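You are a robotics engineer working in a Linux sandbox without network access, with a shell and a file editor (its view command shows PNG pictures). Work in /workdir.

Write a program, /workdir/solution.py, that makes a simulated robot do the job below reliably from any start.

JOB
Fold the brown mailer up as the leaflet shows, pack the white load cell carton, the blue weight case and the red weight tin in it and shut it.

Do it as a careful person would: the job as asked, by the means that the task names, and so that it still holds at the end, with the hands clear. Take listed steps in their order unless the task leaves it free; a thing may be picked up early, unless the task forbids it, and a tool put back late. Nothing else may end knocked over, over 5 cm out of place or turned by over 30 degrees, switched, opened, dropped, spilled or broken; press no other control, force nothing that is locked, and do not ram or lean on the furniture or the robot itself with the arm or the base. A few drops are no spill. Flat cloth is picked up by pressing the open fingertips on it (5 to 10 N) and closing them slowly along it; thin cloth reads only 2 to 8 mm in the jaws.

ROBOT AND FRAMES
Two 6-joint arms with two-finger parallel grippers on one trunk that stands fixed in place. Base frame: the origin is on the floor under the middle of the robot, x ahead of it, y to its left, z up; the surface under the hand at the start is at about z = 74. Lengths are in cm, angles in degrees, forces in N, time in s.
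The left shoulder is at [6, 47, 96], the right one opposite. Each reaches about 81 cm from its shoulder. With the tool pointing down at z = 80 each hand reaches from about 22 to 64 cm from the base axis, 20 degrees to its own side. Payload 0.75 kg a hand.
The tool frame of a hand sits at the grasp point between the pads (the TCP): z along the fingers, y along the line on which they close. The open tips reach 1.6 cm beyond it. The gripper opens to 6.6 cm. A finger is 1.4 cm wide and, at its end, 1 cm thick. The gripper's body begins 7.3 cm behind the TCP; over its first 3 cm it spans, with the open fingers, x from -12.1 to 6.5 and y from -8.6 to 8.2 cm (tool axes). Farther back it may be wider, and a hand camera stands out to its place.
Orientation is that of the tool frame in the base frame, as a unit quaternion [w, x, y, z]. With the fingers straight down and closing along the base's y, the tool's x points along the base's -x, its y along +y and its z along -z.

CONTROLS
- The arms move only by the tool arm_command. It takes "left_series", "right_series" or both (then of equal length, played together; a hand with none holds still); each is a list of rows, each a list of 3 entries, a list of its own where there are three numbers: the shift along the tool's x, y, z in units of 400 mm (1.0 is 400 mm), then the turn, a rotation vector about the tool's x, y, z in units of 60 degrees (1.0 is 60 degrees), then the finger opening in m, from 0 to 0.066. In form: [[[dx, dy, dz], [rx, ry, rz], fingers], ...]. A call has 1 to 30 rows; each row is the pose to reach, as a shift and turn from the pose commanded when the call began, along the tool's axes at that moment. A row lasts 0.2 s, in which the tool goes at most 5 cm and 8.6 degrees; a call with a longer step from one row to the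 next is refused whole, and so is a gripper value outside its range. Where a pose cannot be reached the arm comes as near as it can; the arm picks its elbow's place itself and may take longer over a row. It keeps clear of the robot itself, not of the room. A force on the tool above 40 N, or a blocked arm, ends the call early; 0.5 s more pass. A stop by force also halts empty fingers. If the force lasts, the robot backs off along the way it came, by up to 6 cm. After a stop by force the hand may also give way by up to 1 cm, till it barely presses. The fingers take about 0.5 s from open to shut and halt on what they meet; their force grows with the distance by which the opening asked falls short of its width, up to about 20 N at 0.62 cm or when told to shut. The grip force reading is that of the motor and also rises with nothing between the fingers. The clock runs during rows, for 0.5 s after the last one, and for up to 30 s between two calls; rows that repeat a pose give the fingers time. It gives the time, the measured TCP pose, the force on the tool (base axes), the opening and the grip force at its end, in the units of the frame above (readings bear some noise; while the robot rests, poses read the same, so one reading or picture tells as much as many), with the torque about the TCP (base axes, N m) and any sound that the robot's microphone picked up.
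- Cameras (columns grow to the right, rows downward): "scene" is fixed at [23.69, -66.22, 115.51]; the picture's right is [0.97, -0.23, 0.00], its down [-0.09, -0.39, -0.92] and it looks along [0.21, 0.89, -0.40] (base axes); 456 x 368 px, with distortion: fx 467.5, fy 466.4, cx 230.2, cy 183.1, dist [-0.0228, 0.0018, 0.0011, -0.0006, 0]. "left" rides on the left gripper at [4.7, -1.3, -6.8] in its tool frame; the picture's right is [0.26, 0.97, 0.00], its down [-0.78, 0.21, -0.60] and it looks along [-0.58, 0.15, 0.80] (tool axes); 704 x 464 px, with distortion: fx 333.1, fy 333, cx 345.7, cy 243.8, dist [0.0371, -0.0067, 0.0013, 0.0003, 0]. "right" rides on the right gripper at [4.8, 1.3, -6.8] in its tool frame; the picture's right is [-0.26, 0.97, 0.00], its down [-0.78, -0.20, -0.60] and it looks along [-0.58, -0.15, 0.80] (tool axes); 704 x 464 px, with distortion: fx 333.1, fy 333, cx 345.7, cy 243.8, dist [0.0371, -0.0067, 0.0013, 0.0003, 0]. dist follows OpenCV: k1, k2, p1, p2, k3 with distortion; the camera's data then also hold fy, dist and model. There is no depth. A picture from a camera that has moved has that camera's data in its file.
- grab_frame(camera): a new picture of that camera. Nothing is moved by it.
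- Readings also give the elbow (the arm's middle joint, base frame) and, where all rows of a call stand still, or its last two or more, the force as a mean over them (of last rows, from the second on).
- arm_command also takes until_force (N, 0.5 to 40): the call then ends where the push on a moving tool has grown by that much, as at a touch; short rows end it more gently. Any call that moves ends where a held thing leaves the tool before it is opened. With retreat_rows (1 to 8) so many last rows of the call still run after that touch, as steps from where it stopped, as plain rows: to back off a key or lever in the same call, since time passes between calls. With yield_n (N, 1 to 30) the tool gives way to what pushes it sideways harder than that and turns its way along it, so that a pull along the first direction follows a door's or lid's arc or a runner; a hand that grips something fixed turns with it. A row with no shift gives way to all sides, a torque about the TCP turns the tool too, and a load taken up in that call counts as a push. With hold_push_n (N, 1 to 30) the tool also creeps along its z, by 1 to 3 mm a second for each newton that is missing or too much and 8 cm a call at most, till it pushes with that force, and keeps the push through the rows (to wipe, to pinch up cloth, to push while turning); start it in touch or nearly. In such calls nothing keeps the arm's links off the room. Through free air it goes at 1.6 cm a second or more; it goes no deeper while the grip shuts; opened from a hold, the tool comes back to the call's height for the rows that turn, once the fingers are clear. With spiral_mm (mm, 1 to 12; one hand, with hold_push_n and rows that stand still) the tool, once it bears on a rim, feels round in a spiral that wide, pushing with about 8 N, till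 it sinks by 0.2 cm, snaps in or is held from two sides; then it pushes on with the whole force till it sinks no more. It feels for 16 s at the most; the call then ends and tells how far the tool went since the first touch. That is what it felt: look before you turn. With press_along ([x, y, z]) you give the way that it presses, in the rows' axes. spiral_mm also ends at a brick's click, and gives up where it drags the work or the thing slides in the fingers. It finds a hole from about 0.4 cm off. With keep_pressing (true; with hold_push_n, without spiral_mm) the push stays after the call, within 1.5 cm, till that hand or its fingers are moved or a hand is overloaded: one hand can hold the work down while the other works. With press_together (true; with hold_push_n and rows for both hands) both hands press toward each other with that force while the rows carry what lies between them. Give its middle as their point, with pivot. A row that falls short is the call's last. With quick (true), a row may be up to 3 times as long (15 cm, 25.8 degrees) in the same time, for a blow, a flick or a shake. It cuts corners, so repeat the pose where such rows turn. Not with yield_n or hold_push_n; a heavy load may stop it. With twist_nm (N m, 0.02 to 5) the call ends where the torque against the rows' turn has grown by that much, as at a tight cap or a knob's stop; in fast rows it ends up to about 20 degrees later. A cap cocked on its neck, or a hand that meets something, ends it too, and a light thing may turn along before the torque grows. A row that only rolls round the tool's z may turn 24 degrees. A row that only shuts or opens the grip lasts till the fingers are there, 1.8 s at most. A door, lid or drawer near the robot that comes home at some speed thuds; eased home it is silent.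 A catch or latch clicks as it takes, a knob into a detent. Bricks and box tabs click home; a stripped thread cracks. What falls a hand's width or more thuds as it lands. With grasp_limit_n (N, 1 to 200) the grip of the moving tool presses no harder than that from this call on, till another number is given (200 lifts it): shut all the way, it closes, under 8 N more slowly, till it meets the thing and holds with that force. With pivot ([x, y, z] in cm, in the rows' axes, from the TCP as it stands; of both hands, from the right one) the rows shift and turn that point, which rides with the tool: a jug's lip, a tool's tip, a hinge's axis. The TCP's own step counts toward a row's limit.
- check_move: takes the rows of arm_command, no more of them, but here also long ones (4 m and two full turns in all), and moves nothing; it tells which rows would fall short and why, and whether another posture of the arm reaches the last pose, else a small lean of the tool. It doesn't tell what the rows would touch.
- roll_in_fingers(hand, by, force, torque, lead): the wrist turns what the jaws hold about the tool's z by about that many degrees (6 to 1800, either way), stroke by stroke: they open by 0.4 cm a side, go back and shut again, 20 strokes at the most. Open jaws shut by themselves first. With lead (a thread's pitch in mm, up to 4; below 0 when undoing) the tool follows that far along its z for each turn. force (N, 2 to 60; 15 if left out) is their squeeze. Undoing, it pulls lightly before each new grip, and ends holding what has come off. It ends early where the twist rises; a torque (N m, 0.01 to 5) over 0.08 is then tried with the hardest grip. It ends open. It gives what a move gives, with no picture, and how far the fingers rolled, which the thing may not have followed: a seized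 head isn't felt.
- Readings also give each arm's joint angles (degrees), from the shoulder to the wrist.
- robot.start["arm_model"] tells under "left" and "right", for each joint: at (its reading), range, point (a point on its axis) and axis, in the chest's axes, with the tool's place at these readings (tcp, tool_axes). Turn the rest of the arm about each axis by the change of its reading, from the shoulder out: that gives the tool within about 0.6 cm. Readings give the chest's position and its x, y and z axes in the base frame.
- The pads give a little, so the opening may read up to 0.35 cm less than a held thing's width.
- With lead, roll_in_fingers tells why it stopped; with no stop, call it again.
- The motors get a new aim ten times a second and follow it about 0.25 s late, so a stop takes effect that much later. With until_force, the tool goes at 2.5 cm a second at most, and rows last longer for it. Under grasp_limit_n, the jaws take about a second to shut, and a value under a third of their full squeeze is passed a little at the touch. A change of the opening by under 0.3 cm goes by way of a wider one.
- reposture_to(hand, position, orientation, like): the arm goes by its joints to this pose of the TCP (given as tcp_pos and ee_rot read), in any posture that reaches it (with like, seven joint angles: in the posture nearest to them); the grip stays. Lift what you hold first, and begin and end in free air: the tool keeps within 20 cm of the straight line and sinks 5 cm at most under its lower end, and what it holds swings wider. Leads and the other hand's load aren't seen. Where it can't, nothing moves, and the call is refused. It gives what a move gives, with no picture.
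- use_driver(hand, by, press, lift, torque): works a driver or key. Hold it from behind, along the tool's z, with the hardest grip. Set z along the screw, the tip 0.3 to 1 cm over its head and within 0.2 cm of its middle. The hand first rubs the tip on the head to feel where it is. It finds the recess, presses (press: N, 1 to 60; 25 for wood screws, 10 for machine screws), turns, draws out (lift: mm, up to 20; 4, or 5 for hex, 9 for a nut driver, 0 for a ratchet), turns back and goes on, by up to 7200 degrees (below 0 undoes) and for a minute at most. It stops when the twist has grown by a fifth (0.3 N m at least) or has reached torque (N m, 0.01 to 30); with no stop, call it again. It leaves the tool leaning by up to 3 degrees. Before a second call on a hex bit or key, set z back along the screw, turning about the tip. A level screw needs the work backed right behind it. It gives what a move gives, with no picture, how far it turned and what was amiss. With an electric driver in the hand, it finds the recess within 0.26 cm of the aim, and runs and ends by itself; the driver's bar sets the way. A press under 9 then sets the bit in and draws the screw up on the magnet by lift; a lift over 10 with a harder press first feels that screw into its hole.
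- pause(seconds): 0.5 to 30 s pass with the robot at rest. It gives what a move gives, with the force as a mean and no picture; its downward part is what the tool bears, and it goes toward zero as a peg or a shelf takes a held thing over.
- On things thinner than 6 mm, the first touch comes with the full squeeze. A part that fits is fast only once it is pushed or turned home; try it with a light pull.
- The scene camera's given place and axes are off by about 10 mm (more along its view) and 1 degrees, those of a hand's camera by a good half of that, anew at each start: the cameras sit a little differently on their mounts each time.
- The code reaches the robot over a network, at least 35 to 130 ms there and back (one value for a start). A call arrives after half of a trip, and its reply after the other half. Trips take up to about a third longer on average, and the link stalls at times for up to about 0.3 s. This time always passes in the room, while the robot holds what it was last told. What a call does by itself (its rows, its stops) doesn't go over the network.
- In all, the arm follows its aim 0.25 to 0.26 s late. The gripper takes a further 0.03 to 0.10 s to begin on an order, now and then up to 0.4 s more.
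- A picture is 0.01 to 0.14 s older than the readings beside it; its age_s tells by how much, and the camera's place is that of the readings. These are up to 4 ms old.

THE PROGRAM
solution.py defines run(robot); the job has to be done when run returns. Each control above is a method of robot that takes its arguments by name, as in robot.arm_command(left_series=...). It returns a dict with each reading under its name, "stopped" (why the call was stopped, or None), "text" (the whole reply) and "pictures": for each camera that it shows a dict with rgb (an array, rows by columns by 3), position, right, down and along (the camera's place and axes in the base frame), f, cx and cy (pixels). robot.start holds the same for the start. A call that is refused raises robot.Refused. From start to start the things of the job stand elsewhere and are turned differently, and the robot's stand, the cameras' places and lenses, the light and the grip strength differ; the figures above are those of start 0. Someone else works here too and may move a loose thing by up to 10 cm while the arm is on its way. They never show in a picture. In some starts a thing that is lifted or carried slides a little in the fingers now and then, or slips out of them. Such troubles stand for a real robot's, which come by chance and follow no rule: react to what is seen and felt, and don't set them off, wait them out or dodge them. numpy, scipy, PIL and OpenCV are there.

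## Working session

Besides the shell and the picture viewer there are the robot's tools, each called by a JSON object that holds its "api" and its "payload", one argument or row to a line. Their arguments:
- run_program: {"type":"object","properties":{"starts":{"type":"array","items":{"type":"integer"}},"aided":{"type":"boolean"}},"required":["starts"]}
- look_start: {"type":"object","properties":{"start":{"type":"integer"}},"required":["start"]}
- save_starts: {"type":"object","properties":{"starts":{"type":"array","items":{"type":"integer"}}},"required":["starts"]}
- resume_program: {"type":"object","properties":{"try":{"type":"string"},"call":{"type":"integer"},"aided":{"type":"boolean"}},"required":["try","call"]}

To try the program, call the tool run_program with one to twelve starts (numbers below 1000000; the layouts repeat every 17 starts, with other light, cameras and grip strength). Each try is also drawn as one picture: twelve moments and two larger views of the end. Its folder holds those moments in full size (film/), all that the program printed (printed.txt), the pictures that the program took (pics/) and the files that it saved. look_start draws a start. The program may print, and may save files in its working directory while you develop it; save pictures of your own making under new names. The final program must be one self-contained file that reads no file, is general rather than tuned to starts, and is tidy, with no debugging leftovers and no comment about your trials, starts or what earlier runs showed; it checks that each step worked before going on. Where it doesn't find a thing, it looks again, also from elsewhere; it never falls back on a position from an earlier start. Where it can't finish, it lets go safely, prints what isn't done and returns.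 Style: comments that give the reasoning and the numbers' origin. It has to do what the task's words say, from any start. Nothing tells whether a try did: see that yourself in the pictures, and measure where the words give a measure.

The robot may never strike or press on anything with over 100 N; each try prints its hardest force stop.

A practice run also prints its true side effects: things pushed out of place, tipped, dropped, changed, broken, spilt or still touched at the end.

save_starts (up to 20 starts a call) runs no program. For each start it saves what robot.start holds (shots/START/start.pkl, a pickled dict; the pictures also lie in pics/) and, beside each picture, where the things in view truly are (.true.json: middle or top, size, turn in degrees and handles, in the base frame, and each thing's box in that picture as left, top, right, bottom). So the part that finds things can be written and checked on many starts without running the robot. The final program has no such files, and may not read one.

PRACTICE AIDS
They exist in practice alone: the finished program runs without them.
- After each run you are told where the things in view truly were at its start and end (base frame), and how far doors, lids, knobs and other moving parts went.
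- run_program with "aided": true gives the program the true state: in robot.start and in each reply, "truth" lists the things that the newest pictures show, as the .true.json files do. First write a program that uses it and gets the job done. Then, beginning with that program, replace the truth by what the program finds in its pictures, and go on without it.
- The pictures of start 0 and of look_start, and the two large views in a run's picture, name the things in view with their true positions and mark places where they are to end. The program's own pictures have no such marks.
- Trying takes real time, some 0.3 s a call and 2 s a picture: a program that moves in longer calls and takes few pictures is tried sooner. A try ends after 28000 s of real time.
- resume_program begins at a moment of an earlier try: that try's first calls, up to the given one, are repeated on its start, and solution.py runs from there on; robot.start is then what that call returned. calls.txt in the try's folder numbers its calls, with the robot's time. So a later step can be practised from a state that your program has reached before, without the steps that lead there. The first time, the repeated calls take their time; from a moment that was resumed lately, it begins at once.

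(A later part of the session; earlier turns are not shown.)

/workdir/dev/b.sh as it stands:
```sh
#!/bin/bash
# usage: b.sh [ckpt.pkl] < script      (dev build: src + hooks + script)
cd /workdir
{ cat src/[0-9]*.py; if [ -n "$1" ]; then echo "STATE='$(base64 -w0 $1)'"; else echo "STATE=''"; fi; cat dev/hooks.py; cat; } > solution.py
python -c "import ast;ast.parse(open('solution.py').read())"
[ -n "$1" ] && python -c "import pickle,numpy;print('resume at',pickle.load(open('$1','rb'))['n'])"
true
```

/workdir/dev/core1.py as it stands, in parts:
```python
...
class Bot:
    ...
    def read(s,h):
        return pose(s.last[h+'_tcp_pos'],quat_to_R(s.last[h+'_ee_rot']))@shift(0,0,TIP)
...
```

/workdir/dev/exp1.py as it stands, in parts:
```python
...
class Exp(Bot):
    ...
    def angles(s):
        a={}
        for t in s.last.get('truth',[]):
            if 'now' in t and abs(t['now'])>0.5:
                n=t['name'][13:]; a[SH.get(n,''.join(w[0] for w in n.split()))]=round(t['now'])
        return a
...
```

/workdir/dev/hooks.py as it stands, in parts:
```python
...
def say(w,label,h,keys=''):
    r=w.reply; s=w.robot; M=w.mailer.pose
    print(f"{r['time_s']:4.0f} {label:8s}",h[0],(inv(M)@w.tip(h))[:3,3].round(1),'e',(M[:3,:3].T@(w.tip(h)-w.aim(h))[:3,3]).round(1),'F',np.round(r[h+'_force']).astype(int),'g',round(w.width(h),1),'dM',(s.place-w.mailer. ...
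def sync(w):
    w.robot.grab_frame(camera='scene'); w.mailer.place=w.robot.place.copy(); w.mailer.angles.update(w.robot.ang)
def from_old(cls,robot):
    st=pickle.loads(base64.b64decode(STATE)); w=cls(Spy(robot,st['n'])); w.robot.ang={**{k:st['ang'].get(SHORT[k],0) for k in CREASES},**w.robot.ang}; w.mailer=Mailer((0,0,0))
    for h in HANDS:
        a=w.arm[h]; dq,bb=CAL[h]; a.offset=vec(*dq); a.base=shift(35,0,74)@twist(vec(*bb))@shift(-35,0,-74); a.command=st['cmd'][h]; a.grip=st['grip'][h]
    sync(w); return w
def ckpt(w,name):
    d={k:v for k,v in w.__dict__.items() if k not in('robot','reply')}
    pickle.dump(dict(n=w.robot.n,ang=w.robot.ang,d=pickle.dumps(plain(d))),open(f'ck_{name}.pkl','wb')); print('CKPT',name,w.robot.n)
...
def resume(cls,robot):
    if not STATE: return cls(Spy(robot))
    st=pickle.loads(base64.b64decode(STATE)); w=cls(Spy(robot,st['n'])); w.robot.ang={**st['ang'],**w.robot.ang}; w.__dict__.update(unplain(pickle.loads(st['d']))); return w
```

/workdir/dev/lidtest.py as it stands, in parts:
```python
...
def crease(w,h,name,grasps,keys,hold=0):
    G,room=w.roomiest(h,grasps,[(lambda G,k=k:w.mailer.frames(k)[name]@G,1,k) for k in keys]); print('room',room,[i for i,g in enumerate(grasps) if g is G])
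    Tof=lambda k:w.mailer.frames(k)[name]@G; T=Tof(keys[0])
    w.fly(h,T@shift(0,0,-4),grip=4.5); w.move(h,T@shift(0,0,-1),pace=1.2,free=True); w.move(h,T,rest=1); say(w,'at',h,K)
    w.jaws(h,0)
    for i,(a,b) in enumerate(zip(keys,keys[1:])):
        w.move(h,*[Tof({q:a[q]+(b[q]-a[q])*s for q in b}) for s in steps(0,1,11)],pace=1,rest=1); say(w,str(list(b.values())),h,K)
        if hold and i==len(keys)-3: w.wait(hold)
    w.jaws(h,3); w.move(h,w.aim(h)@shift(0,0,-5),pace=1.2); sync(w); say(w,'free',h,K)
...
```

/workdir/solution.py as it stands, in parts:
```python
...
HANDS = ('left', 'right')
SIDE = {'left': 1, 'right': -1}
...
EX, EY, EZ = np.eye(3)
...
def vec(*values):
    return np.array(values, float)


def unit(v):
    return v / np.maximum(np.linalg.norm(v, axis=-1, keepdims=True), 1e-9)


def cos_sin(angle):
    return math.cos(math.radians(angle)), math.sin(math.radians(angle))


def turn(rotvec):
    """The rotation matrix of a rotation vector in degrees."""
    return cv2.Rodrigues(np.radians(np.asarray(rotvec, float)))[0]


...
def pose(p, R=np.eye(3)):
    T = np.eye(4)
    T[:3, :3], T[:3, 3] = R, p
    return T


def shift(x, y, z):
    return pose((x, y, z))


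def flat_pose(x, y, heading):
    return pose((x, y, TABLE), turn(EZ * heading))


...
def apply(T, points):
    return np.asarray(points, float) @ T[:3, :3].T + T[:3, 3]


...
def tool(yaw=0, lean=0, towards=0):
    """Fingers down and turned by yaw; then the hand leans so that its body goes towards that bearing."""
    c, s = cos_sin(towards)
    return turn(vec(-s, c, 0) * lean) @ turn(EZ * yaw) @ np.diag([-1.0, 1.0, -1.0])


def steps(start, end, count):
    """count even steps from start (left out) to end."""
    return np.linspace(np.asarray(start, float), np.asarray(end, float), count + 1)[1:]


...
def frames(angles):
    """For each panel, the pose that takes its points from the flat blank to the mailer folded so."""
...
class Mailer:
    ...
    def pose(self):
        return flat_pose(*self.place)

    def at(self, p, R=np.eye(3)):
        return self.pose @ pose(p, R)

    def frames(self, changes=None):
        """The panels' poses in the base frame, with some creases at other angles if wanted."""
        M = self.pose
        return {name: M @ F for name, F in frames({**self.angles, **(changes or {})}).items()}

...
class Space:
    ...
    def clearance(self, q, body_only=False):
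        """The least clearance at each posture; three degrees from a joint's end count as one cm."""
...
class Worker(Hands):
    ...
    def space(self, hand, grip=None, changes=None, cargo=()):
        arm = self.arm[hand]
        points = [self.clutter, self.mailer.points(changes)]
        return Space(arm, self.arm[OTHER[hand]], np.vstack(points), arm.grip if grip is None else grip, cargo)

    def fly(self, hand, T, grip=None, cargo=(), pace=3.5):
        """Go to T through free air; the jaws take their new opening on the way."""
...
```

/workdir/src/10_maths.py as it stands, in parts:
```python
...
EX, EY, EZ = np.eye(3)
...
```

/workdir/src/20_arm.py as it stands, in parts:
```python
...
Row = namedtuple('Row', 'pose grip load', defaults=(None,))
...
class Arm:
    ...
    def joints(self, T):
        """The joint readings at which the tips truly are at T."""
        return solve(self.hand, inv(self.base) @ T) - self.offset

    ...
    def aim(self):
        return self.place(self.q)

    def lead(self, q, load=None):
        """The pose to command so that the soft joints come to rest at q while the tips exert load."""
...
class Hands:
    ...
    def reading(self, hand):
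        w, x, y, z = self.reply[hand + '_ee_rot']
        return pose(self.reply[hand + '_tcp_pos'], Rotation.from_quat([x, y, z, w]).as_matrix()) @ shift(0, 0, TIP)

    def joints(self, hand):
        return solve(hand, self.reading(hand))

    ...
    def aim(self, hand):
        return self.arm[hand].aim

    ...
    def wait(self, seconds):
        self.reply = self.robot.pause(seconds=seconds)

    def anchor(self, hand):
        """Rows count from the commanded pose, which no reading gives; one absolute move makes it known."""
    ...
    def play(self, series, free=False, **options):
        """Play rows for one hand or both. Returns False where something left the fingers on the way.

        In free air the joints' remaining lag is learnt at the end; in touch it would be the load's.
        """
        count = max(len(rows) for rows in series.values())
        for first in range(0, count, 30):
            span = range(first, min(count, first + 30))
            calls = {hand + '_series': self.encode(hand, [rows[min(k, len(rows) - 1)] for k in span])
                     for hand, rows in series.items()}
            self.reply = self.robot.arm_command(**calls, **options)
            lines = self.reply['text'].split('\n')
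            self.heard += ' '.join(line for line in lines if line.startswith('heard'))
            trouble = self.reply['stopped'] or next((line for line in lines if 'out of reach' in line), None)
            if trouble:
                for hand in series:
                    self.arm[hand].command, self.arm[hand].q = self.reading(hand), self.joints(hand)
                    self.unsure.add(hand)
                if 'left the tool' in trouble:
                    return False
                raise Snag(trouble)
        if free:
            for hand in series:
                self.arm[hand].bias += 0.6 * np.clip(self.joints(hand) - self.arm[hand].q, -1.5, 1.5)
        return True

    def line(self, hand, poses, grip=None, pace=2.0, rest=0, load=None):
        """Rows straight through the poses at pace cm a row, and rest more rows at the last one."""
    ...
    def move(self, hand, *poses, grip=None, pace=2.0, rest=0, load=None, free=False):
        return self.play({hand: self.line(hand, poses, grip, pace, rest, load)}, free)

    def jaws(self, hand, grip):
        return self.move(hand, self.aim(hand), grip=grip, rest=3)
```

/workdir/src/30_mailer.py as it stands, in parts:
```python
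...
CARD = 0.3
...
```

{"api": "resume_program", "payload": {
  "try": "runs/046_start4",
  "call": 385,
  "aided": true
}}

```text
start 4: the program ran to its end; ended at 912 s after 30 calls; force stops 0; side effects: none; picture: runs/047_start4/film.png
truly, at the start (base frame, cm): brown mailer middle [34.8, 8.3, 74.1], turned -77.0 degrees; white load cell carton middle [52.6, -9.3, 74.8], turned 161.0 degrees; brown mailer inside top [35.2, 8.4, 74.3], turned -77.0 degrees; blue weight case middle [61.7, -8.8, 74.8], turned 97.0 degrees; red weight tin middle [54.4, -17.0, 74.8], turned -71.0 degrees; brown mailer left back ear middle [40.5, 20.9, 74.1], turned to 0.0 degrees (shut 90.0, open 0.0); brown mailer left outer wall middle [32.1, 19.8, 74.1], turned to -0.0 degrees (shut 90.0, open 0.0); brown mailer left wall top middle [31.4, 22.9, 74.1], turned to 0.0 degrees (shut 90.0, open 0.0); brown mailer back wall middle [43.1, 10.3, 74.1], turned to -0.0 degrees (shut 90.0, open 0.0); brown mailer left inner wall middle [30.6, 26.0, 74.1], turned to 0.0 degrees (shut 90.0, open 0.0); brown mailer left lid wing middle [49.1, 21.8, 74.1], turned to 0.0 degrees (shut 90.0, open 0.0); blue spacer middle [36.5, -29.0, 74.6], turned -86.0 degrees; brown mailer left front ear middle [24.1, 17.1, 74.1], turned to -0.0 degrees (shut 90.0, open 0.0); thumb nut middle [44.0, -29.0, 74.7], turned 0.0 degrees; brown mailer lid middle [51.3, 12.2, 74.1], turned to -0.0 degrees (shut 90.0, open 0.0); brown mailer right inner wall middle [38.9, -9.4, 74.1], turned to 0.0 degrees (shut 90.0, open 0.0)
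truly, at the end (base frame, cm): brown mailer middle [27.3, -0.1, 74.1], turned -80.0 degrees; white load cell carton middle [26.1, 3.0, 75.1], turned -167.0 degrees; blue weight case middle [61.7, -8.8, 74.8], turned 97.0 degrees; brown mailer lid middle [29.3, 0.2, 83.5], turned to 55.4 degrees (shut 90.0, open 0.0); brown mailer tuck flap middle [23.6, -0.8, 85.1], turned to 91.2 degrees (shut 90.0, open 0.0); brown mailer right lid wing middle [29.2, -7.6, 81.9], turned to 90.0 degrees (shut 90.0, open 0.0); brown mailer left lid wing middle [26.7, 7.1, 82.0], turned to 101.1 degrees (shut 90.0, open 0.0); brown mailer right wall top middle [28.8, -8.5, 80.0], turned to 79.3 degrees (shut 90.0, open 0.0); brown mailer back wall middle [33.1, 0.9, 77.1], turned to 84.1 degrees (shut 90.0, open 0.0); brown mailer left wall top middle [25.8, 8.3, 80.0], turned to 89.2 degrees (shut 90.0, open 0.0); brown mailer right back ear middle [32.2, -7.9, 77.2], turned to 89.5 degrees (shut 90.0, open 0.0); brown mailer right outer wall middle [28.8, -8.9, 77.1], turned to 89.6 degrees (shut 90.0, open 0.0); brown mailer left back ear middle [29.2, 8.8, 77.2], turned to 89.4 degrees (shut 90.0, open 0.0); brown mailer front wall middle [21.4, -1.2, 77.0], turned to 84.2 degrees (shut 90.0, open 0.0); brown mailer left inner wall middle [25.9, 7.9, 77.1], turned to 90.1 degrees (shut 90.0, open 0.0); brown mailer left outer wall middle [25.8, 8.6, 77.1], turned to 89.5 degrees (shut 90.0, open 0.0)
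truly, parts that move: brown mailer left back ear turns from 90 (shut) to 0 (open) degrees: 0 at the start, 0 to 89.4 on the way, 89.4 at the end; brown mailer left outer wall turns from 90 (shut) to 0 (open) degrees: -0 at the start, -0 to 89.5 on the way, 89.5 at the end; brown mailer left wall top turns from 90 (shut) to 0 (open) degrees: 0 at the start, 0 to 89.3 on the way, 89.2 at the end; brown mailer back wall turns from 90 (shut) to 0 (open) degrees: -0 at the start, -0 to 84.3 on the way, 84.1 at the end; brown mailer left inner wall turns from 90 (shut) to 0 (open) degrees: 0 at the start, 0 to 90.1 on the way, 90.1 at the end; brown mailer left lid wing turns from 90 (shut) to 0 (open) degrees: 0 at the start, 0 to 171.3 on the way, 101.1 at the end; brown mailer left front ear turns from 90 (shut) to 0 (open) degrees: -0 at the start, -0 to 89.4 on the way, 89.4 at the end; brown mailer lid turns from 90 (shut) to 0 (open) degrees: -0 at the start, -48.2 to 89.5 on the way, 55.4 at the end
815 [100. -38.] l [ 9.6  7.9 10.9] e [ 0.3  0.4 -0.2] F [ 1  2 -4] g 3.2 dM [-0.1  0.   0. ] 3 back=84 lid=-42 tuck=93 Lwing=92 Rwing=93
 818 [130. -34.] l [ 9.8  6.4 10.9] e [ 0.6  0.6 -0.1] F [-2  4 -1] g 2.3 dM [0.1 0.  1. ] 0 back=84 lid=-39 tuck=93 Lwing=127 Rwing=122
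   !! 392 ['stopped in row 8 (right hand): the held thing left the tool; the commanded pose is now the measured one']
 820 [165. -32.] l [10.   5.4 10.7] e [0. 0. 0.] F [ 2 -2 -2] g 1.0 dM [0.  0.4 1. ] 0 back=84 lid=-34 tuck=93 Lwing=167 Rwing=160
 822 [165 -10] l [ 8.2  5.1 12.6] e [0.6 0.1 1. ] F [ 6 -2 -4] g 1.0 dM [0.3 1.1 1. ] 4 back=84 lid=-18 tuck=93 Lwing=170 Rwing=155
 825 [165  12] l [ 5.9  5.1 12.7] e [0.5 0.1 0.9] F [ 6 -3 -4] g 1.0 dM [0.1 1.2 1. ] 3 back=84 lid=5 tuck=93 Lwing=171 Rwing=156
 827 [165   5] l [ 6.3  5.  12.7] e [0.2 0.  0.9] F [-4  4  3] g 0.9 dM [0.  1.3 2. ] 3 back=84 lid=-1 tuck=93 Lwing=171 Rwing=156
 830 free     l [ 8.1 12.1 15.5] e [ 0.  -0.1  0.8] F [ 4 -3 -5] g 3.8 dM [0. 0. 0.] 0 back~84 lid=-13 tuck=93 Lwing=101 Rwing=90
CKPT squeezed 397
 838 press-13 r [10.3  0.  14.9] e [0.2 0.  0.8] F [12 12  0] g 0.0 dM [0. 0. 0.] 0 back=84 lid=-11 tuck=93 Lwing=101 Rwing=90
 841 press20  r [ 5.2  0.  15.7] e [0.2 0.  0.8] F [ 9 10 -1] g 0.0 dM [-2.6 -0.4 -1. ] 1 back=84 lid=1 tuck=93 Lwing=101 Rwing=90
 843 press40  r [ 2.5 -0.2 14.7] e [ 0.6 -0.2  0.9] F [8 8 1] g 0.0 dM [-4.6 -0.9 -1. ] 0 back=84 lid=6 tuck=93 Lwing=101 Rwing=90
 845 press55  r [ 1.  -0.1 14.3] e [ 1.  -0.1  2.1] F [5 2 8] g 0.0 dM [-4.6 -0.9 -1. ] 0 back=84 lid=17 tuck=93 Lwing=101 Rwing=90
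 847 press68  r [-0.7  0.2 12.5] e [0.6 0.2 2.1] F [2 1 4] g 0.0 dM [-4.6 -0.9 -1. ] 0 back=84 lid=33 tuck=93 Lwing=101 Rwing=90
 849 press80  r [-1.6  0.1  9.5] e [0.4 0.1 0.8] F [0 0 6] g 0.0 dM [-4.6 -0.9 -1. ] 0 back=84 lid=57 tuck=93 Lwing=101 Rwing=90
 850 press90  r [-2.3  0.2  7.6] e [-0.   0.2  0.3] F [-1 -1  6] g 0.0 dM [-4.6 -0.9 -1. ] 0 back=84 lid=80 tuck=93 Lwing=101 Rwing=90
 851 press96  r [-2.4  0.2  6.9] e [-0.1  0.2  0.4] F [-1 -2 10] g 0.0 dM [-4.6 -0.9 -1. ] 0 back=84 lid=89 tuck=93 Lwing=101 Rwing=90
 852 press98  r [-2.4  0.2  6.7] e [-0.1  0.2  0.6] F [-3 -2 19] g 0.0 dM [-4.6 -0.9 -1. ] 0 back=84 lid=89 tuck=93 Lwing=101 Rwing=90
 876 free     r [ 2.7  0.1 14.8] e [0.2 0.2 0.7] F [ 0  1 -5] g 0.0 dM [0. 0. 0.] 0 back=84 lid=55 tuck=91 Lwing=101 Rwing=90
 907 later    r [ 2.8  0.3 15.6] e [0.3 0.4 1.5] F [ 1  2 -2] g 0.0 dM [0. 0. 0.] 0 back=84 lid=55 tuck=91 Lwing=101 Rwing=90
```

View /workdir/pics/m.png

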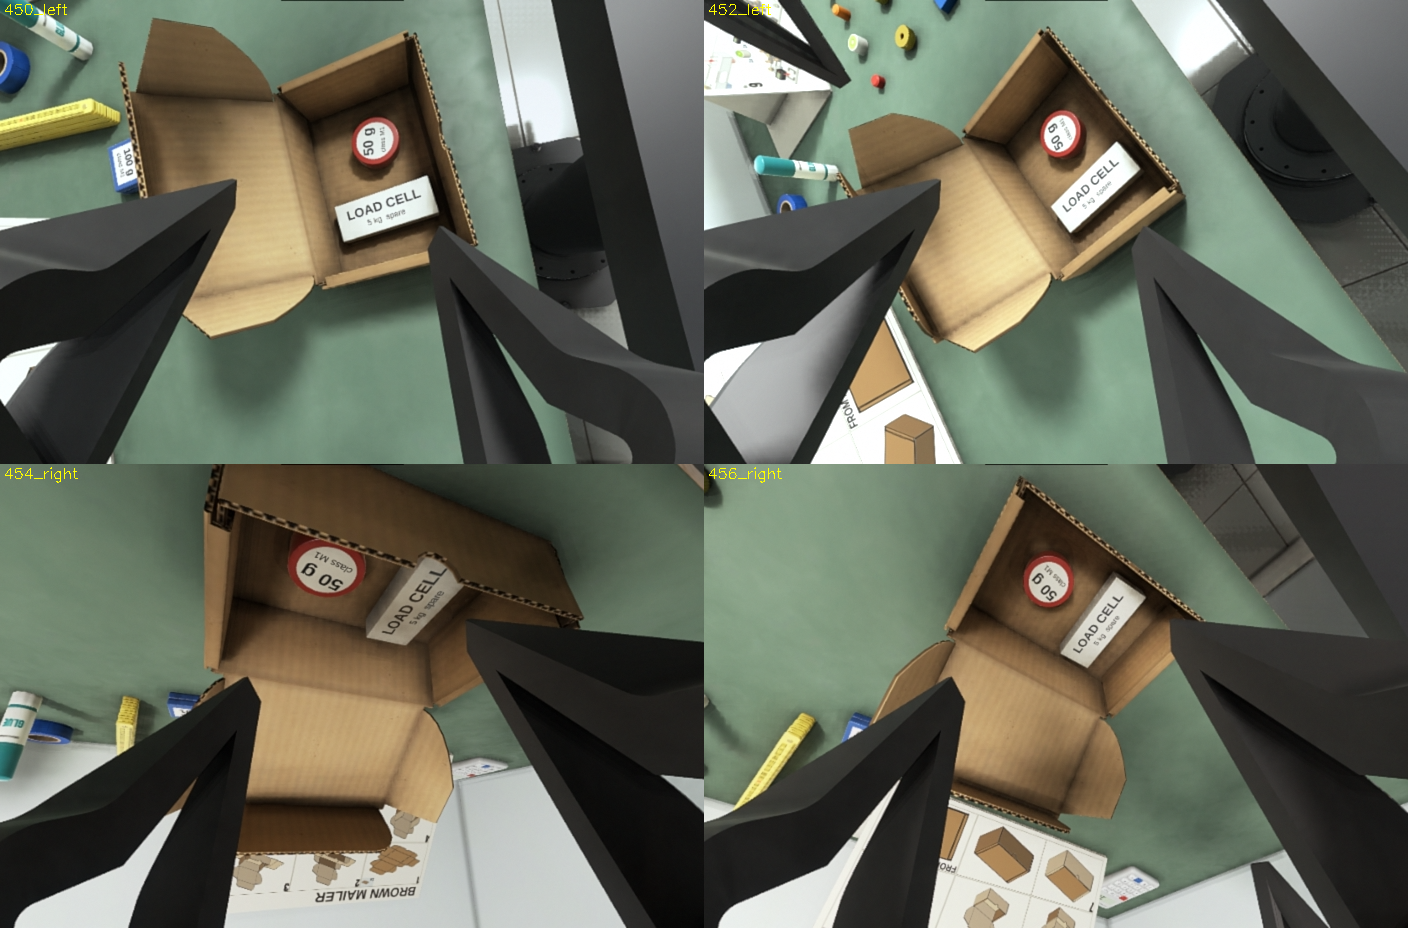

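```bash
cd /workdir && python - <<'E'
import re
s=open('src/20_arm.py').read()
s=s.replace("""                for hand in series:
                    self.arm[hand].command, self.arm[hand].q = self.reading(hand), self.joints(hand)
                    self.unsure.add(hand)
""","""                # The command is now the pose measured at the stop, and the arm has since sagged below it.
                for hand in series:
                    arm = self.arm[hand]
                    arm.q, arm.way = self.joints(hand), np.zeros(6)
                    arm.command = arm.lead(arm.q)
                    self.unsure.add(hand)
""")
open('src/20_arm.py','w').write(s)
E
cat > dev/lid2.py <<'E'
def drag(w,h,place):
    s=SIDE[h]; G=pose((-1,8.5*s,2.5),tool(0,10,180)); T=w.mailer.pose@G; w.fly(h,shift(0,0,6)@T,3); w.move(h,T,pace=1.2); w.jaws(h,0)
    w.move(h,flat_pose(*place)@G,pace=.8,rest=1); w.jaws(h,2.5); w.move(h,shift(0,0,7)@w.aim(h)); sync(w); print(w.mailer.place,w.mailer.angles['right top'])
def support(R,m): return max(-(R@vec(x*w,y*v,-d))@m for d,w,v in((0,.7,.9),(2,1.3,1)) for x in(-1,1) for y in(-1,1))
def wings_in(w,end=75,sd=2.3):
    l0=w.mailer.angles['lid']; a0=min(w.mailer.angles[h+' wing'] for h in HANDS)
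    def row(h,a,l,x,F=0):
        s=SIDE[h]; n=h+' wing'; Fr=w.mailer.frames({'lid':l,n:a})[n]; R=w.mailer.pose[:3,:3]@tool(0,40,90*s); m=-Fr[:3,2]
        return Row(pose(apply(Fr,vec(x,s*(7.7+sd),0))+m*support(R,m),R),0,-F*m)
    for h in HANDS:
        T=row(h,a0-15,l0,19.9).pose; w.fly(h,shift(1,2*SIDE[h],3)@T,0); w.move(h,T,free=True)
    def go(ks):
        for a,b in zip(ks,ks[1:]): w.play({h:[row(h,*k) for k in steps(a,b,7)] for h in HANDS}); say(w,str(np.round(b[:2])),'left',K)
    ks=[(a0-15,l0,19.9,0),(75,l0,19.9,2),(97,l0,19.8,3),(97,25,19.3,3),(97,45,19.2,3),(97,62,19.2,3),(95,end,19.2,3)]
    go(ks); w.wait(30); go([ks[-1],(95,60,19.4,3),(95,48,19.7,3)])
    w.play({h:w.line(h,[shift(0,3*SIDE[h],.5)@w.aim(h),shift(0,9*SIDE[h],6)@w.aim(h)],pace=.7) for h in HANDS}); sync(w); say(w,'free','left',K)
def tuck_in(w):
    h,o='right','left'; M=w.mailer.pose; l0=w.mailer.angles['lid']; a0=w.mailer.angles['tuck']; K2=K+' front'
    R=tool(0,30,75); x=5.8+3.5/math.tan(math.radians(w.mailer.angles['back']))+support(R,EX)
    T=w.mailer.at((x,1.5,3.5),R); w.fly(o,shift(2,0,3)@T,0); w.move(o,shift(.6,0,0)@T,pace=1,free=True); w.move(o,T,pace=.4); say(w,'back',o,K2)
    def row(l,a,back=0,roll=0,F=0,r=2.7,beta=20,y=-1.):
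        Fr=w.mailer.frames({'lid':l,'tuck':a}); P=apply(Fr['lid'],(22.35-2.4,y,0)); Q=apply(Fr['tuck'],(22.35+r,y,0)); e=M[:3,1]
        c=unit(Q-P); g=np.linalg.norm(Q-P); c=turn(e*roll)@c; m=np.cross(e,c); cb,sb=cos_sin(beta); z=-(m*cb-e*sb)
        return Row(pose(P+c*g/2+m*.7*sb-z*back,np.c_[np.cross(-c,z),-c,z]) if FLIP else pose(P+c*g/2+m*.7*sb-z*back,np.c_[np.cross(c,z),c,z]),g,-F*EZ)
    ks=[(l0,a0,3,0,0),(l0+2,a0,0,0,0),(58,80,0,0,0),(62,101,0,0,0),(70,101,0,0,0),(77,97,0,0,0),(81,95,0,35,1),(88,95,0,50,2),(92,95,0,50,6)]
    global FLIP
    m={}
    for FLIP in(0,1): m[FLIP]=[w.space(h,4,{'lid':k[0],'tuck':k[1]}).clearance(w.arm[h].joints(row(*k).pose),True)[0] for k in ks]; print(np.round(m[FLIP],1))
    FLIP=max(m,key=lambda f:min(m[f])); r=row(*ks[0]); w.fly(h,r.pose,r.grip)
    for a,b in zip(ks,ks[1:]): w.play({h:[row(*k) for k in steps(a,b,8)]}); say(w,str(np.round(b[:2])),h,K2)
    w.wait(20); w.move(h,shift(0,0,6)@w.aim(h),pace=.5); say(w,'free',h,K2); w.move(o,shift(3,0,4)@w.aim(o)); w.wait(30); sync(w); say(w,'later',h,K2)
E
{ cat dev/lidtest.py dev/lid2.py; cat <<'E'
def run(robot):
    w=from_old(Worker,robot); w.mailer.angles['lid']=-51.4
    for h in HANDS: w.anchor(h)
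    drag(w,'right',(37,0,0)); w.mailer.angles['lid']=l=-51.4
    crease(w,'right','tuck',[pose([25.8,-5.2,.15],turn(EZ*k)@tool(180,90,-90)) for k in(10,20,30)],[dict(tuck=0,lid=l),dict(tuck=50,lid=-48),dict(tuck=120,lid=-40),dict(tuck=74,lid=-44)],20)
    for h in('right','left'):
        s=SIDE[h]; n=h+' wing'; l=w.mailer.angles['lid']
        ks=[(max(-8,w.mailer.angles[n]),l),(50,l),(120,l+12)]+([(72,l+6)] if s<0 else [(110,28),(72,9)])
        crease(w,h,n,[pose([17.6,s*10.5,.15],turn(-EZ*s*k)@tool(0,90,90*s)) for k in(5,15,25,35)],[{n:a,'lid':b} for a,b in ks],20)
    ckpt(w,'creased'); wings_in(w); ckpt(w,'wings'); tuck_in(w); ckpt(w,'shut')
E
} | dev/b.sh runs/042_start4/ck_packed.pkl; sed -i 's/if hold and i==len(keys)-3/if hold and i in(1,len(keys)-3)/' solution.py dev/lidtest.py
```

```text
resume at 347
```

{"api": "resume_program", "payload": {
  "try": "runs/042_start4",
  "call": 347,
  "aided": true
}}

```text
start 4: the program ran to its end; ended at 1006 s after 77 calls; force stops 0; side effects: order box lid is still touched; order box left dust is still touched; picture: runs/048_start4/film.png
truly, at the start (base frame, cm): brown mailer middle [34.8, 8.3, 74.1], turned -77.0 degrees; white load cell carton middle [52.6, -9.3, 74.8], turned 161.0 degrees; brown mailer inside top [35.2, 8.4, 74.3], turned -77.0 degrees; blue weight case middle [61.7, -8.8, 74.8], turned 97.0 degrees; red weight tin middle [54.4, -17.0, 74.8], turned -71.0 degrees; brown mailer left back ear middle [40.5, 20.9, 74.1], turned to 0.0 degrees (shut 90.0, open 0.0); brown mailer left outer wall middle [32.1, 19.8, 74.1], turned to -0.0 degrees (shut 90.0, open 0.0); brown mailer left wall top middle [31.4, 22.9, 74.1], turned to 0.0 degrees (shut 90.0, open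 0.0); brown mailer back wall middle [43.1, 10.3, 74.1], turned to -0.0 degrees (shut 90.0, open 0.0); brown mailer left inner wall middle [30.6, 26.0, 74.1], turned to 0.0 degrees (shut 90.0, open 0.0); brown mailer left lid wing middle [49.1, 21.8, 74.1], turned to 0.0 degrees (shut 90.0, open 0.0); blue spacer middle [36.5, -29.0, 74.6], turned -86.0 degrees; brown mailer left front ear middle [24.1, 17.1, 74.1], turned to -0.0 degrees (shut 90.0, open 0.0); thumb nut middle [44.0, -29.0, 74.7], turned 0.0 degrees; brown mailer lid middle [51.3, 12.2, 74.1], turned to -0.0 degrees (shut 90.0, open 0.0); brown mailer right inner wall middle [38.9, -9.4, 74.1], turned to 0.0 degrees (shut 90.0, open 0.0)
truly, at the end (base frame, cm): brown mailer middle [38.8, -4.0, 75.2], turned -82.0 degrees; white load cell carton middle [38.3, -0.5, 76.2], turned -171.0 degrees; brown mailer inside top [39.2, -3.9, 75.3], turned -82.0 degrees; blue weight case middle [61.7, -8.8, 74.8], turned 97.0 degrees; red weight tin middle [38.7, -6.8, 76.3], turned -93.0 degrees; brown mailer left lid wing middle [42.1, 5.4, 84.9], turned to 58.5 degrees (shut 90.0, open 0.0); brown mailer left back ear middle [41.6, 5.0, 77.5], turned to 89.4 degrees (shut 90.0, open 0.0); brown mailer lid middle [45.1, -3.1, 85.1], turned to 26.2 degrees (shut 90.0, open 0.0); brown mailer back wall middle [45.1, -3.1, 76.9], turned to 84.0 degrees (shut 90.0, open 0.0); brown mailer left wall top middle [38.7, 4.6, 80.9], turned to 89.2 degrees (shut 90.0, open 0.0); brown mailer tuck flap middle [41.8, -3.6, 91.3], turned to 63.6 degrees (shut 90.0, open 0.0); brown mailer left inner wall middle [38.3, 4.2, 78.1], turned to 90.1 degrees (shut 90.0, open 0.0); brown mailer left outer wall middle [38.2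, 4.9, 78.1], turned to 89.5 degrees (shut 90.0, open 0.0); brown mailer front wall middle [33.6, -4.7, 79.1], turned to 84.2 degrees (shut 90.0, open 0.0); brown mailer left front ear middle [34.9, 4.1, 78.8], turned to 89.4 degrees (shut 90.0, open 0.0); brown mailer right wall top middle [41.1, -12.3, 81.0], turned to 83.6 degrees (shut 90.0, open 0.0)
truly, parts that move: brown mailer left back ear turns from 90 (shut) to 0 (open) degrees: 0 at the start, 0 to 89.5 on the way, 89.4 at the end; brown mailer left outer wall turns from 90 (shut) to 0 (open) degrees: -0 at the start, -0 to 89.6 on the way, 89.5 at the end; brown mailer left wall top turns from 90 (shut) to 0 (open) degrees: 0 at the start, 0 to 89.4 on the way, 89.2 at the end; brown mailer back wall turns from 90 (shut) to 0 (open) degrees: -0 at the start, -0 to 84.5 on the way, 84 at the end; brown mailer left inner wall turns from 90 (shut) to 0 (open) degrees: 0 at the start, 0 to 90.1 on the way, 90.1 at the end; brown mailer left lid wing turns from 90 (shut) to 0 (open) degrees: 0 at the start, 0 to 117.2 on the way, 58.5 at the end; brown mailer left front ear turns from 90 (shut) to 0 (open) degrees: -0 at the start, -0 to 89.4 on the way, 89.4 at the end; brown mailer lid turns from 90 (shut) to 0 (open) degrees: -0 at the start, -52.1 to 34.2 on the way, 26.2 at the end
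1 Lwing=112 Rwing=106
 879 [97 45]  l [-0.7  7.9 10.6] e [-0.1 -0.4  0.3] F [1 2 3] g 0.0 dM [-0.9  0.7 -2. ] 0 back~84 lid=34 tuck=71 Lwing=109 Rwing=103
 881 [97 62]  l [-1.8  8.   8.4] e [-0.2 -0.4  0.2] F [1 0 4] g 0.0 dM [-0.9  0.6 -2. ] 0 back~84 lid~34 tuck~71 Lwing=101 Rwing=98
 883 [95 75]  l [-2.2  7.9  6.7] e [-0.3 -0.5  0.3] F [1 0 6] g 0.0 dM [-0.9  0.6 -2. ] 0 back~84 lid~34 tuck~71 Lwing=69 Rwing=70
 916 [95 60]  l [-2.1  7.9  8.9] e [-0.4 -0.6  0.3] F [ 0 -2 -4] g 0.0 dM [-0.9  0.6 -2. ] 0 back~84 lid~34 tuck~71 Lwing=69 Rwing=70
 918 [95 48]  l [-1.5  7.8 10.7] e [-0.4 -0.7  0.3] F [-1 -1 -5] g 0.0 dM [-0.9  0.6 -2. ] 0 back~84 lid~34 tuck~71 Lwing=69 Rwing=70
 922 free     l [ 0.8 16.5 16.3] e [ 0.1 -0.  -0.1] F [ 6 -4 -3] g 0.0 dM [0. 0. 0.] 0 back~84 lid~34 tuck=71 Lwing=69 Rwing=70
CKPT wings 407
 927 back     l [8.5 0.9 6.4] e [ 1.3 -0.6  2.9] F [ 8 -2 23] g 0.0 dM [ 0.8 -2.5 -5. ] 5 front=84 back=84 lid=25 tuck=130 Lwing=69 Rwing=70
[ 0.3 -0.6  2.8  3.4  3.   2.   1.8  0.4  0.9]
[ 0.3 -0.6  2.8  3.4  3.  -0.1  1.8  0.4  0.9]
 933 [36. 71.] r [ 1.4 -1.6 17.5] e [ 1.3 -0.6  3.2] F [ 7  4 17] g 4.3 dM [ 0.8 -2.5 -5. ] 5 front=84 back=84 lid=26 tuck=133 Lwing=66 Rwing=70
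 936 [58 80]  r [-2.6 -1.2 11.2] e [-0.  -0.2 -0.1] F [ 5  7 -2] g 4.2 dM [ 0.8 -2.5 -5. ] 5 front=84 back=84 lid=26 tuck=129 Lwing=64 Rwing=70
 938 [ 62 101] r [-2.6 -1.4 10.3] e [-0.1 -0.4 -0. ] F [ 4  6 -3] g 3.4 dM [ 0.8 -2.5 -5. ] 4 front=84 back=84 lid=25 tuck=102 Lwing=64 Rwing=70
 941 [ 70 101] r [-3.1 -1.2  9.5] e [-0.  -0.2  0.4] F [0 1 2] g 3.4 dM [ 0.8 -2.5 -5. ] 4 front=84 back=84 lid=25 tuck=79 Lwing=64 Rwing~70
 943 [77 97]  r [-3.8 -1.2  7.8] e [-0.3 -0.2 -0.1] F [0 0 2] g 3.5 dM [ 0.8 -2.5 -5. ] 4 front=84 back=84 lid=25 tuck=79 Lwing=64 Rwing~70
 946 [81 95]  r [-4.5 -1.1  8.2] e [-0.6 -0.1 -0.2] F [-7 -4  3] g 3.6 dM [ 1.2 -2.7 -2. ] 4 front=84 back=84 lid=24 tuck=100 Lwing=63 Rwing~70
 948 [88 95]  r [-3.9 -1.   8.2] e [0.1 0.  0.5] F [-9 -7 11] g 3.6 dM [ 1.7 -2.9  1. ] 7 front=84 back=84 lid=26 tuck=128 Lwing=56 Rwing~70
 950 [92 95]  r [-4.4 -1.6  6.6] e [-0.3 -0.6 -0.3] F [3 6 1] g 3.6 dM [ 1.7 -2.9  1. ] 7 front=84 back=84 lid=26 tuck=128 Lwing=56 Rwing~70
 974 free     r [-4.4 -1.1 12.7] e [-0.3 -0.1 -0.2] F [ 0  1 -4] g 3.6 dM [ 1.3 -2.9  0. ] 7 front=84 back=84 lid=27 tuck=63 Lwing=56 Rwing=70
1006 later    r [-5.1  2.3 13.6] e [ 0.  -0.1  0.7] F [ 1  3 -1] g 3.6 dM [0. 0. 0.] 11 front=84 back=84 lid=26 tuck=64 Lwing=58 Rwing=70
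CKPT shut 424
```

```bash
cd /workdir; sed -n '1,200p' runs/048_start4/printed.txt | cut -c1-150 | sed -n '14,34p'; ls runs/048_start4/film runs/048_start4/pics | head -40
```

```text
room -2.603333333333333 [3]
 797 at       l [10.5 10.5 10.4] e [0.  0.1 0. ] F [-1 -1  3] g 4.5 dM [0. 0. 0.] 0 back~84 lid=-42 tuck=71 Lwing=8 Rwing=70
 802 [50, -41.8] l [ 9.4  9.3 11.8] e [ 0.1 -0.2  0.1] F [ 2 -1 -4] g 0.2 dM [ 0.3 -0.3  1. ] 0 back~84 lid=-43 tuck=71 Lwing=50 Rwing=70
 807 [120, -29.799999999999997] l [ 7.6  5.9 12.5] e [-0.2 -0.4  0.2] F [-4  7  1] g 0.2 dM [ 0.2 -0.4  3. ] 0 back=84 lid=-31 tuck=73 Lwing=117 Rwing
 833 [110, 28] l [ 1.5  6.7 10.6] e [ 0.1 -0.1  0. ] F [ 0 -2  3] g 0.2 dM [ 1.3 -0.8  9. ] 3 back=84 lid=25 tuck=71 Lwing=100 Rwing=70
 857 [72, 9]  l [ 3.3  8.4 12. ] e [ 0.1 -0.1  0.1] F [ 2 -5 -4] g 0.2 dM [ 1.4 -0.7 10. ] 0 back=84 lid=6 tuck=71 Lwing=63 Rwing=70
 860 free     l [-0.4 10.7 14.6] e [ 0.  -0.1  0. ] F [ 2 -6 -4] g 3.0 dM [0. 0. 0.] 0 back~84 lid=6 tuck=71 Lwing=63 Rwing=70
CKPT creased 392
 872 [75.  6.] l [ 3.6  8.8 14.3] e [-0.7 -0.5 -0.1] F [-3  4 -1] g 0.0 dM [-0.5  0.2 -1. ] 1 back~84 lid=5 tuck=71 Lwing=84 Rwing=87
 875 [97.  6.] l [ 3.8  8.  14.4] e [ 0.  -0.3  0.1] F [-6  7  0] g 0.0 dM [-0.7  0.5 -2. ] 1 back~84 lid=4 tuck=71 Lwing=111 Rwing=99
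 877 [97 25]  l [ 1.3  8.  13. ] e [ 0.  -0.3  0.5] F [2 0 3] g 0.0 dM [-0.9  0.7 -2. ] 0 back~84 lid=19 tuck=71 Lwing=112 Rwing=106
 879 [97 45]  l [-0.7  7.9 10.6] e [-0.1 -0.4  0.3] F [1 2 3] g 0.0 dM [-0.9  0.7 -2. ] 0 back~84 lid=34 tuck=71 Lwing=109 Rwing=103
 881 [97 62]  l [-1.8  8.   8.4] e [-0.2 -0.4  0.2] F [1 0 4] g 0.0 dM [-0.9  0.6 -2. ] 0 back~84 lid~34 tuck~71 Lwing=101 Rwing=98
 883 [95 75]  l [-2.2  7.9  6.7] e [-0.3 -0.5  0.3] F [1 0 6] g 0.0 dM [-0.9  0.6 -2. ] 0 back~84 lid~34 tuck~71 Lwing=69 Rwing=70
 916 [95 60]  l [-2.1  7.9  8.9] e [-0.4 -0.6  0.3] F [ 0 -2 -4] g 0.0 dM [-0.9  0.6 -2. ] 0 back~84 lid~34 tuck~71 Lwing=69 Rwing=70
 918 [95 48]  l [-1.5  7.8 10.7] e [-0.4 -0.7  0.3] F [-1 -1 -5] g 0.0 dM [-0.9  0.6 -2. ] 0 back~84 lid~34 tuck~71 Lwing=69 Rwing=70
 922 free     l [ 0.8 16.5 16.3] e [ 0.1 -0.  -0.1] F [ 6 -4 -3] g 0.0 dM [0. 0. 0.] 0 back~84 lid~34 tuck=71 Lwing=69 Rwing=70
CKPT wings 407
 927 back     l [8.5 0.9 6.4] e [ 1.3 -0.6  2.9] F [ 8 -2 23] g 0.0 dM [ 0.8 -2.5 -5. ] 5 front=84 back=84 lid=25 tuck=130 Lwing=69 Rwing=70
[ 0.3 -0.6  2.8  3.4  3.   2.   1.8  0.4  0.9]
[ 0.3 -0.6  2.8  3.4  3.  -0.1  1.8  0.4  0.9]
runs/048_start4/film:
00_689s.png
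01_689s.png
02_701s.png
03_741s.png
04_747s.png
05_788s.png
06_854s.png
07_860s.png
08_914s.png
09_922s.png
10_1006s.png
11_1006s.png

runs/048_start4/pics:
408_scene.json
408_scene.png
409_scene.json
409_scene.png
418_scene.json
418_scene.png
430_scene.json
430_scene.png
442_scene.json
442_scene.png
456_scene.json
456_scene.png
472_scene.json
472_scene.png
490_scene.json
490_scene.png
```

View /workdir/runs/048_start4/film.png

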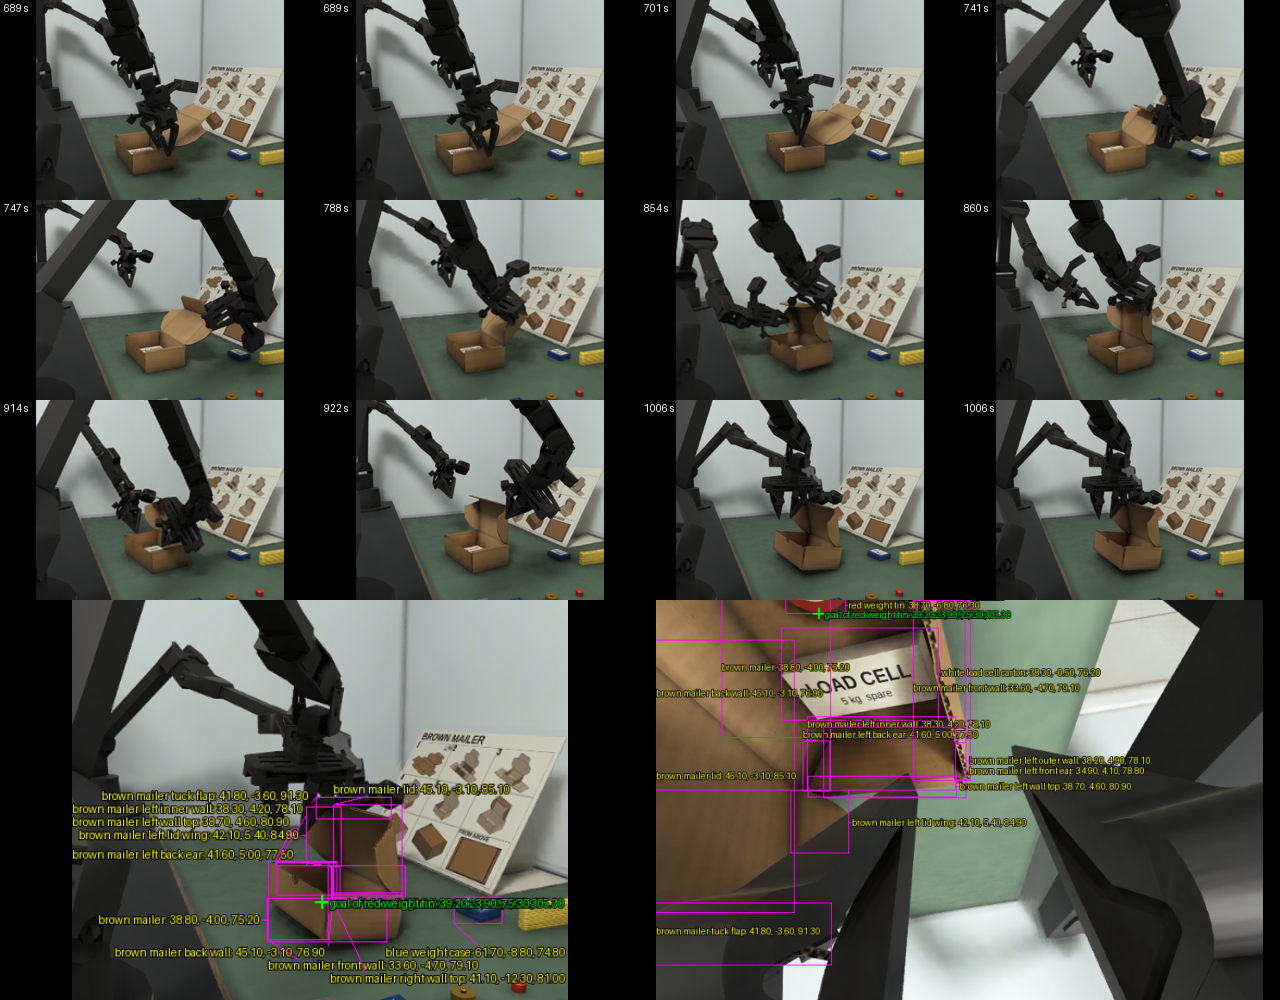

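```bash
cd /workdir && cat >> dev/lid2.py <<'E'
def astride(F,out,along,g,roll,tilt,q=2.4,back=0,flip=1):
    "F: lid frame at the crease point; out: in-plane outward; along: crease direction to tilt towards"
    c,s=cos_sin(roll); jaw=out*c+EZ*s; m=out*s-EZ*c; cb,sb=cos_sin(tilt); z=-(m*cb+along*sb); y=jaw*flip
    return F@pose(-out*q-EZ*CARD/2+jaw*g/2+m*.7*sb-z*back,np.c_[np.cross(y,z),y,z])
def wings2(w):
    l0=w.mailer.angles['lid']
    def row(h,l,d=0,roll=45,x=19,flip=1,F=0):
        s=SIDE[h]; Fr=w.mailer.frames({'lid':l})['lid']@shift(x,s*(7.7+d),CARD/2-d/8)
        return Row(astride(Fr,EY*s,EX,3.0 if roll==45 else 3.3,roll,np.interp(l,[0,65],[50,15]),flip=flip),3.0 if roll==45 else 3.3,-F*EZ)
    ks=[(l0,3.5,45,20),(l0,1.5,45,20),(l0+2,0,45,20),(25,0,45,19),(45,0,45,19),(66,0,45,19.5)]; flip={}
    for h in HANDS:
        m={f:[w.space(h,3,{'lid':k[0]}).clearance(w.arm[h].joints(row(h,*k,f).pose),True)[0] for k in ks] for f in(1,-1)}; print(np.round(list(m.values()),1)); flip[h]=max(m,key=lambda f:min(m[f]))
        w.fly(h,row(h,*ks[0],flip[h]).pose,3)
    for a,b in zip(ks,ks[1:]): w.play({h:[row(h,*k,flip[h]) for k in steps(a,b,8)] for h in HANDS}); say(w,str(np.round(b[:2])),'left',K)
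    a=ks[-1]; b=(66,0,25,19.5); w.play({h:[row(h,*k,flip[h]) for k in steps(a,b,5)] for h in HANDS})
    w.move('right',shift(0,-8,6)@w.aim('right')); w.robot.grab_frame(camera='scene'); h='left'; say(w,'one',h,K)
    ks=[b,(70,0,5,19.5),(80,0,0,19.5),(52,0,0,19.5),(40,0,0,19.5)]
    for a,b in zip(ks,ks[1:]):
        w.play({h:[row(h,*k,flip[h]) for k in steps(a,b,10)]}); say(w,str(np.round(b[:2])),h,K)
        if b[0]==80: w.wait(30)
    w.move(h,shift(0,3,4)@w.aim(h)); sync(w); say(w,'free',h,K)
E
{ cat dev/lidtest.py dev/lid2.py; cat <<'E'
def run(robot):
    w=resume(Worker,robot); wings2(w); ckpt(w,'wings')
    if w.mailer.angles['lid']>36 and w.mailer.angles['left wing']>84: tuck_in(w); ckpt(w,'shut')
E
} | dev/b.sh runs/048_start4/ck_creased.pkl
```

```text
resume at 392
```

{"api": "resume_program", "payload": {
  "try": "runs/048_start4",
  "call": 392,
  "aided": true
}}

```text
start 4: the program crashed; ended at 883 s after 7 calls; force stops 1, the hardest at 49 N; side effects: none; picture: runs/049_start4/film.png
truly, at the start (base frame, cm): brown mailer middle [34.8, 8.3, 74.1], turned -77.0 degrees; white load cell carton middle [52.6, -9.3, 74.8], turned 161.0 degrees; brown mailer inside top [35.2, 8.4, 74.3], turned -77.0 degrees; blue weight case middle [61.7, -8.8, 74.8], turned 97.0 degrees; red weight tin middle [54.4, -17.0, 74.8], turned -71.0 degrees; brown mailer left back ear middle [40.5, 20.9, 74.1], turned to 0.0 degrees (shut 90.0, open 0.0); brown mailer left outer wall middle [32.1, 19.8, 74.1], turned to -0.0 degrees (shut 90.0, open 0.0); brown mailer left wall top middle [31.4, 22.9, 74.1], turned to 0.0 degrees (shut 90.0, open 0.0); brown mailer back wall middle [43.1, 10.3, 74.1], turned to -0.0 degrees (shut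 90.0, open 0.0); brown mailer left inner wall middle [30.6, 26.0, 74.1], turned to 0.0 degrees (shut 90.0, open 0.0); brown mailer left lid wing middle [49.1, 21.8, 74.1], turned to 0.0 degrees (shut 90.0, open 0.0); blue spacer middle [36.5, -29.0, 74.6], turned -86.0 degrees; brown mailer left front ear middle [24.1, 17.1, 74.1], turned to -0.0 degrees (shut 90.0, open 0.0); thumb nut middle [44.0, -29.0, 74.7], turned 0.0 degrees; brown mailer lid middle [51.3, 12.2, 74.1], turned to -0.0 degrees (shut 90.0, open 0.0); brown mailer right inner wall middle [38.9, -9.4, 74.1], turned to 0.0 degrees (shut 90.0, open 0.0)
truly, at the end (base frame, cm): brown mailer middle [32.5, -2.8, 74.1], turned -84.0 degrees; white load cell carton middle [32.4, 0.5, 75.1], turned -169.0 degrees; blue weight case middle [61.7, -8.8, 74.8], turned 97.0 degrees; red weight tin middle [32.7, -6.1, 75.1], turned -95.0 degrees; brown mailer left lid wing middle [34.7, 5.9, 85.3], turned to 68.9 degrees (shut 90.0, open 0.0); brown mailer right back ear middle [36.6, -10.9, 76.9], turned to 89.5 degrees (shut 90.0, open 0.0); brown mailer back wall middle [38.2, -2.2, 77.1], turned to 89.9 degrees (shut 90.0, open 0.0); brown mailer right inner wall middle [33.4, -10.9, 77.2], turned to 100.2 degrees (shut 90.0, open 0.0); brown mailer right outer wall middle [33.5, -11.6, 77.1], turned to 89.6 degrees (shut 90.0, open 0.0); brown mailer right wall top middle [33.5, -11.3, 80.0], turned to 78.9 degrees (shut 90.0, open 0.0); brown mailer lid middle [37.6, -2.3, 85.4], turned to 5.8 degrees (shut 90.0, open 0.0); brown mailer right lid wing middle [36.6, -10.9, 85.3], turned to 70.2 degrees (shut 90.0, open 0.0); brown mailer left wall top middle [31.6, 5.6, 80.0], turned to 89.1 degrees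 (shut 90.0, open 0.0); brown mailer left back ear middle [34.7, 6.0, 76.9], turned to 89.5 degrees (shut 90.0, open 0.0); brown mailer tuck flap middle [34.6, -2.6, 91.4], turned to 70.9 degrees (shut 90.0, open 0.0); brown mailer right front ear middle [30.1, -11.7, 77.2], turned to 89.5 degrees (shut 90.0, open 0.0)
truly, parts that move: brown mailer left back ear turns from 90 (shut) to 0 (open) degrees: 0 at the start, 0 to 89.5 on the way, 89.5 at the end; brown mailer left outer wall turns from 90 (shut) to 0 (open) degrees: -0 at the start, -0 to 89.5 on the way, 89.5 at the end; brown mailer left wall top turns from 90 (shut) to 0 (open) degrees: 0 at the start, 0 to 89.4 on the way, 89.1 at the end; brown mailer back wall turns from 90 (shut) to 0 (open) degrees: -0 at the start, -0 to 89.9 on the way, 89.9 at the end; brown mailer left inner wall turns from 90 (shut) to 0 (open) degrees: 0 at the start, 0 to 90 on the way, 90 at the end; brown mailer left lid wing turns from 90 (shut) to 0 (open) degrees: 0 at the start, 0 to 116.6 on the way, 68.9 at the end; brown mailer left front ear turns from 90 (shut) to 0 (open) degrees: -0 at the start, -0 to -0 on the way, -0 at the end; brown mailer lid turns from 90 (shut) to 0 (open) degrees: -0 at the start, -52.1 to 24 on the way, 5.8 at the end
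[[7.6 6.2 5.6 4.8 5.  5.5]
 [6.5 6.4 5.6 5.2 5.5 2.3]]
[[-2.6 -2.6 -2.6  5.1  5.3 -0.2]
 [-2.6 -2.6 -2.6  4.8  5.   5.5]]
 876 [6. 2.]  l [ 5.9  8.3 14.4] e [ 0.1  0.1 -0.1] F [-7  5  1] g 3.0 dM [-0.3  0.4  2. ] 0 back~84 lid=5 tuck=71 Lwing=63 Rwing=70
 879 [8. 0.]  l [ 5.7  7.1 14.4] e [ 0.4  0.3 -0. ] F [-7  4  2] g 3.0 dM [-0.7 -0.1  2. ] 0 back~84 lid=12 tuck=71 Lwing=65 Rwing=70
 881 [25  0]  l [ 3.5  6.9 12.7] e [ 0.4  0.2 -0.1] F [ 7 -5 -2] g 3.0 dM [-1.3 -1.   3. ] 0 back=84 lid=12 tuck=71 Lwing=70 Rwing=70
   !! 399 ['stopped in row 7 (right hand): the force on the tool passed its limit at 49 N (the readings are from after the stop); the commanded pose is now the me']
Traceback (most recent call last):
  File "solution.py", line 678, in run
    w=resume(Worker,robot); wings2(w); ckpt(w,'wings')
                            ~~~~~~^^^
  File "solution.py", line 669, in wings2
    for a,b in zip(ks,ks[1:]): w.play({h:[row(h,*k,flip[h]) for k in steps(a,b,8)] for h in HANDS}); say(w,str(np.round(b[:2])),'left',K)
                               ~~~~~~^^^^^^^^^^^^^^^^^^^^^^^^^^^^^^^^^^^^^^^^^^^^^^^^^^^^^^^^^^^^^^
  File "solution.py", line 295, in play
    raise Snag(trouble)
<run_path>.Snag: stopped in row 7 (right hand): the force on the tool passed its limit at 49 N (the readings are from after the stop); the commanded pose is now the measured one
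```

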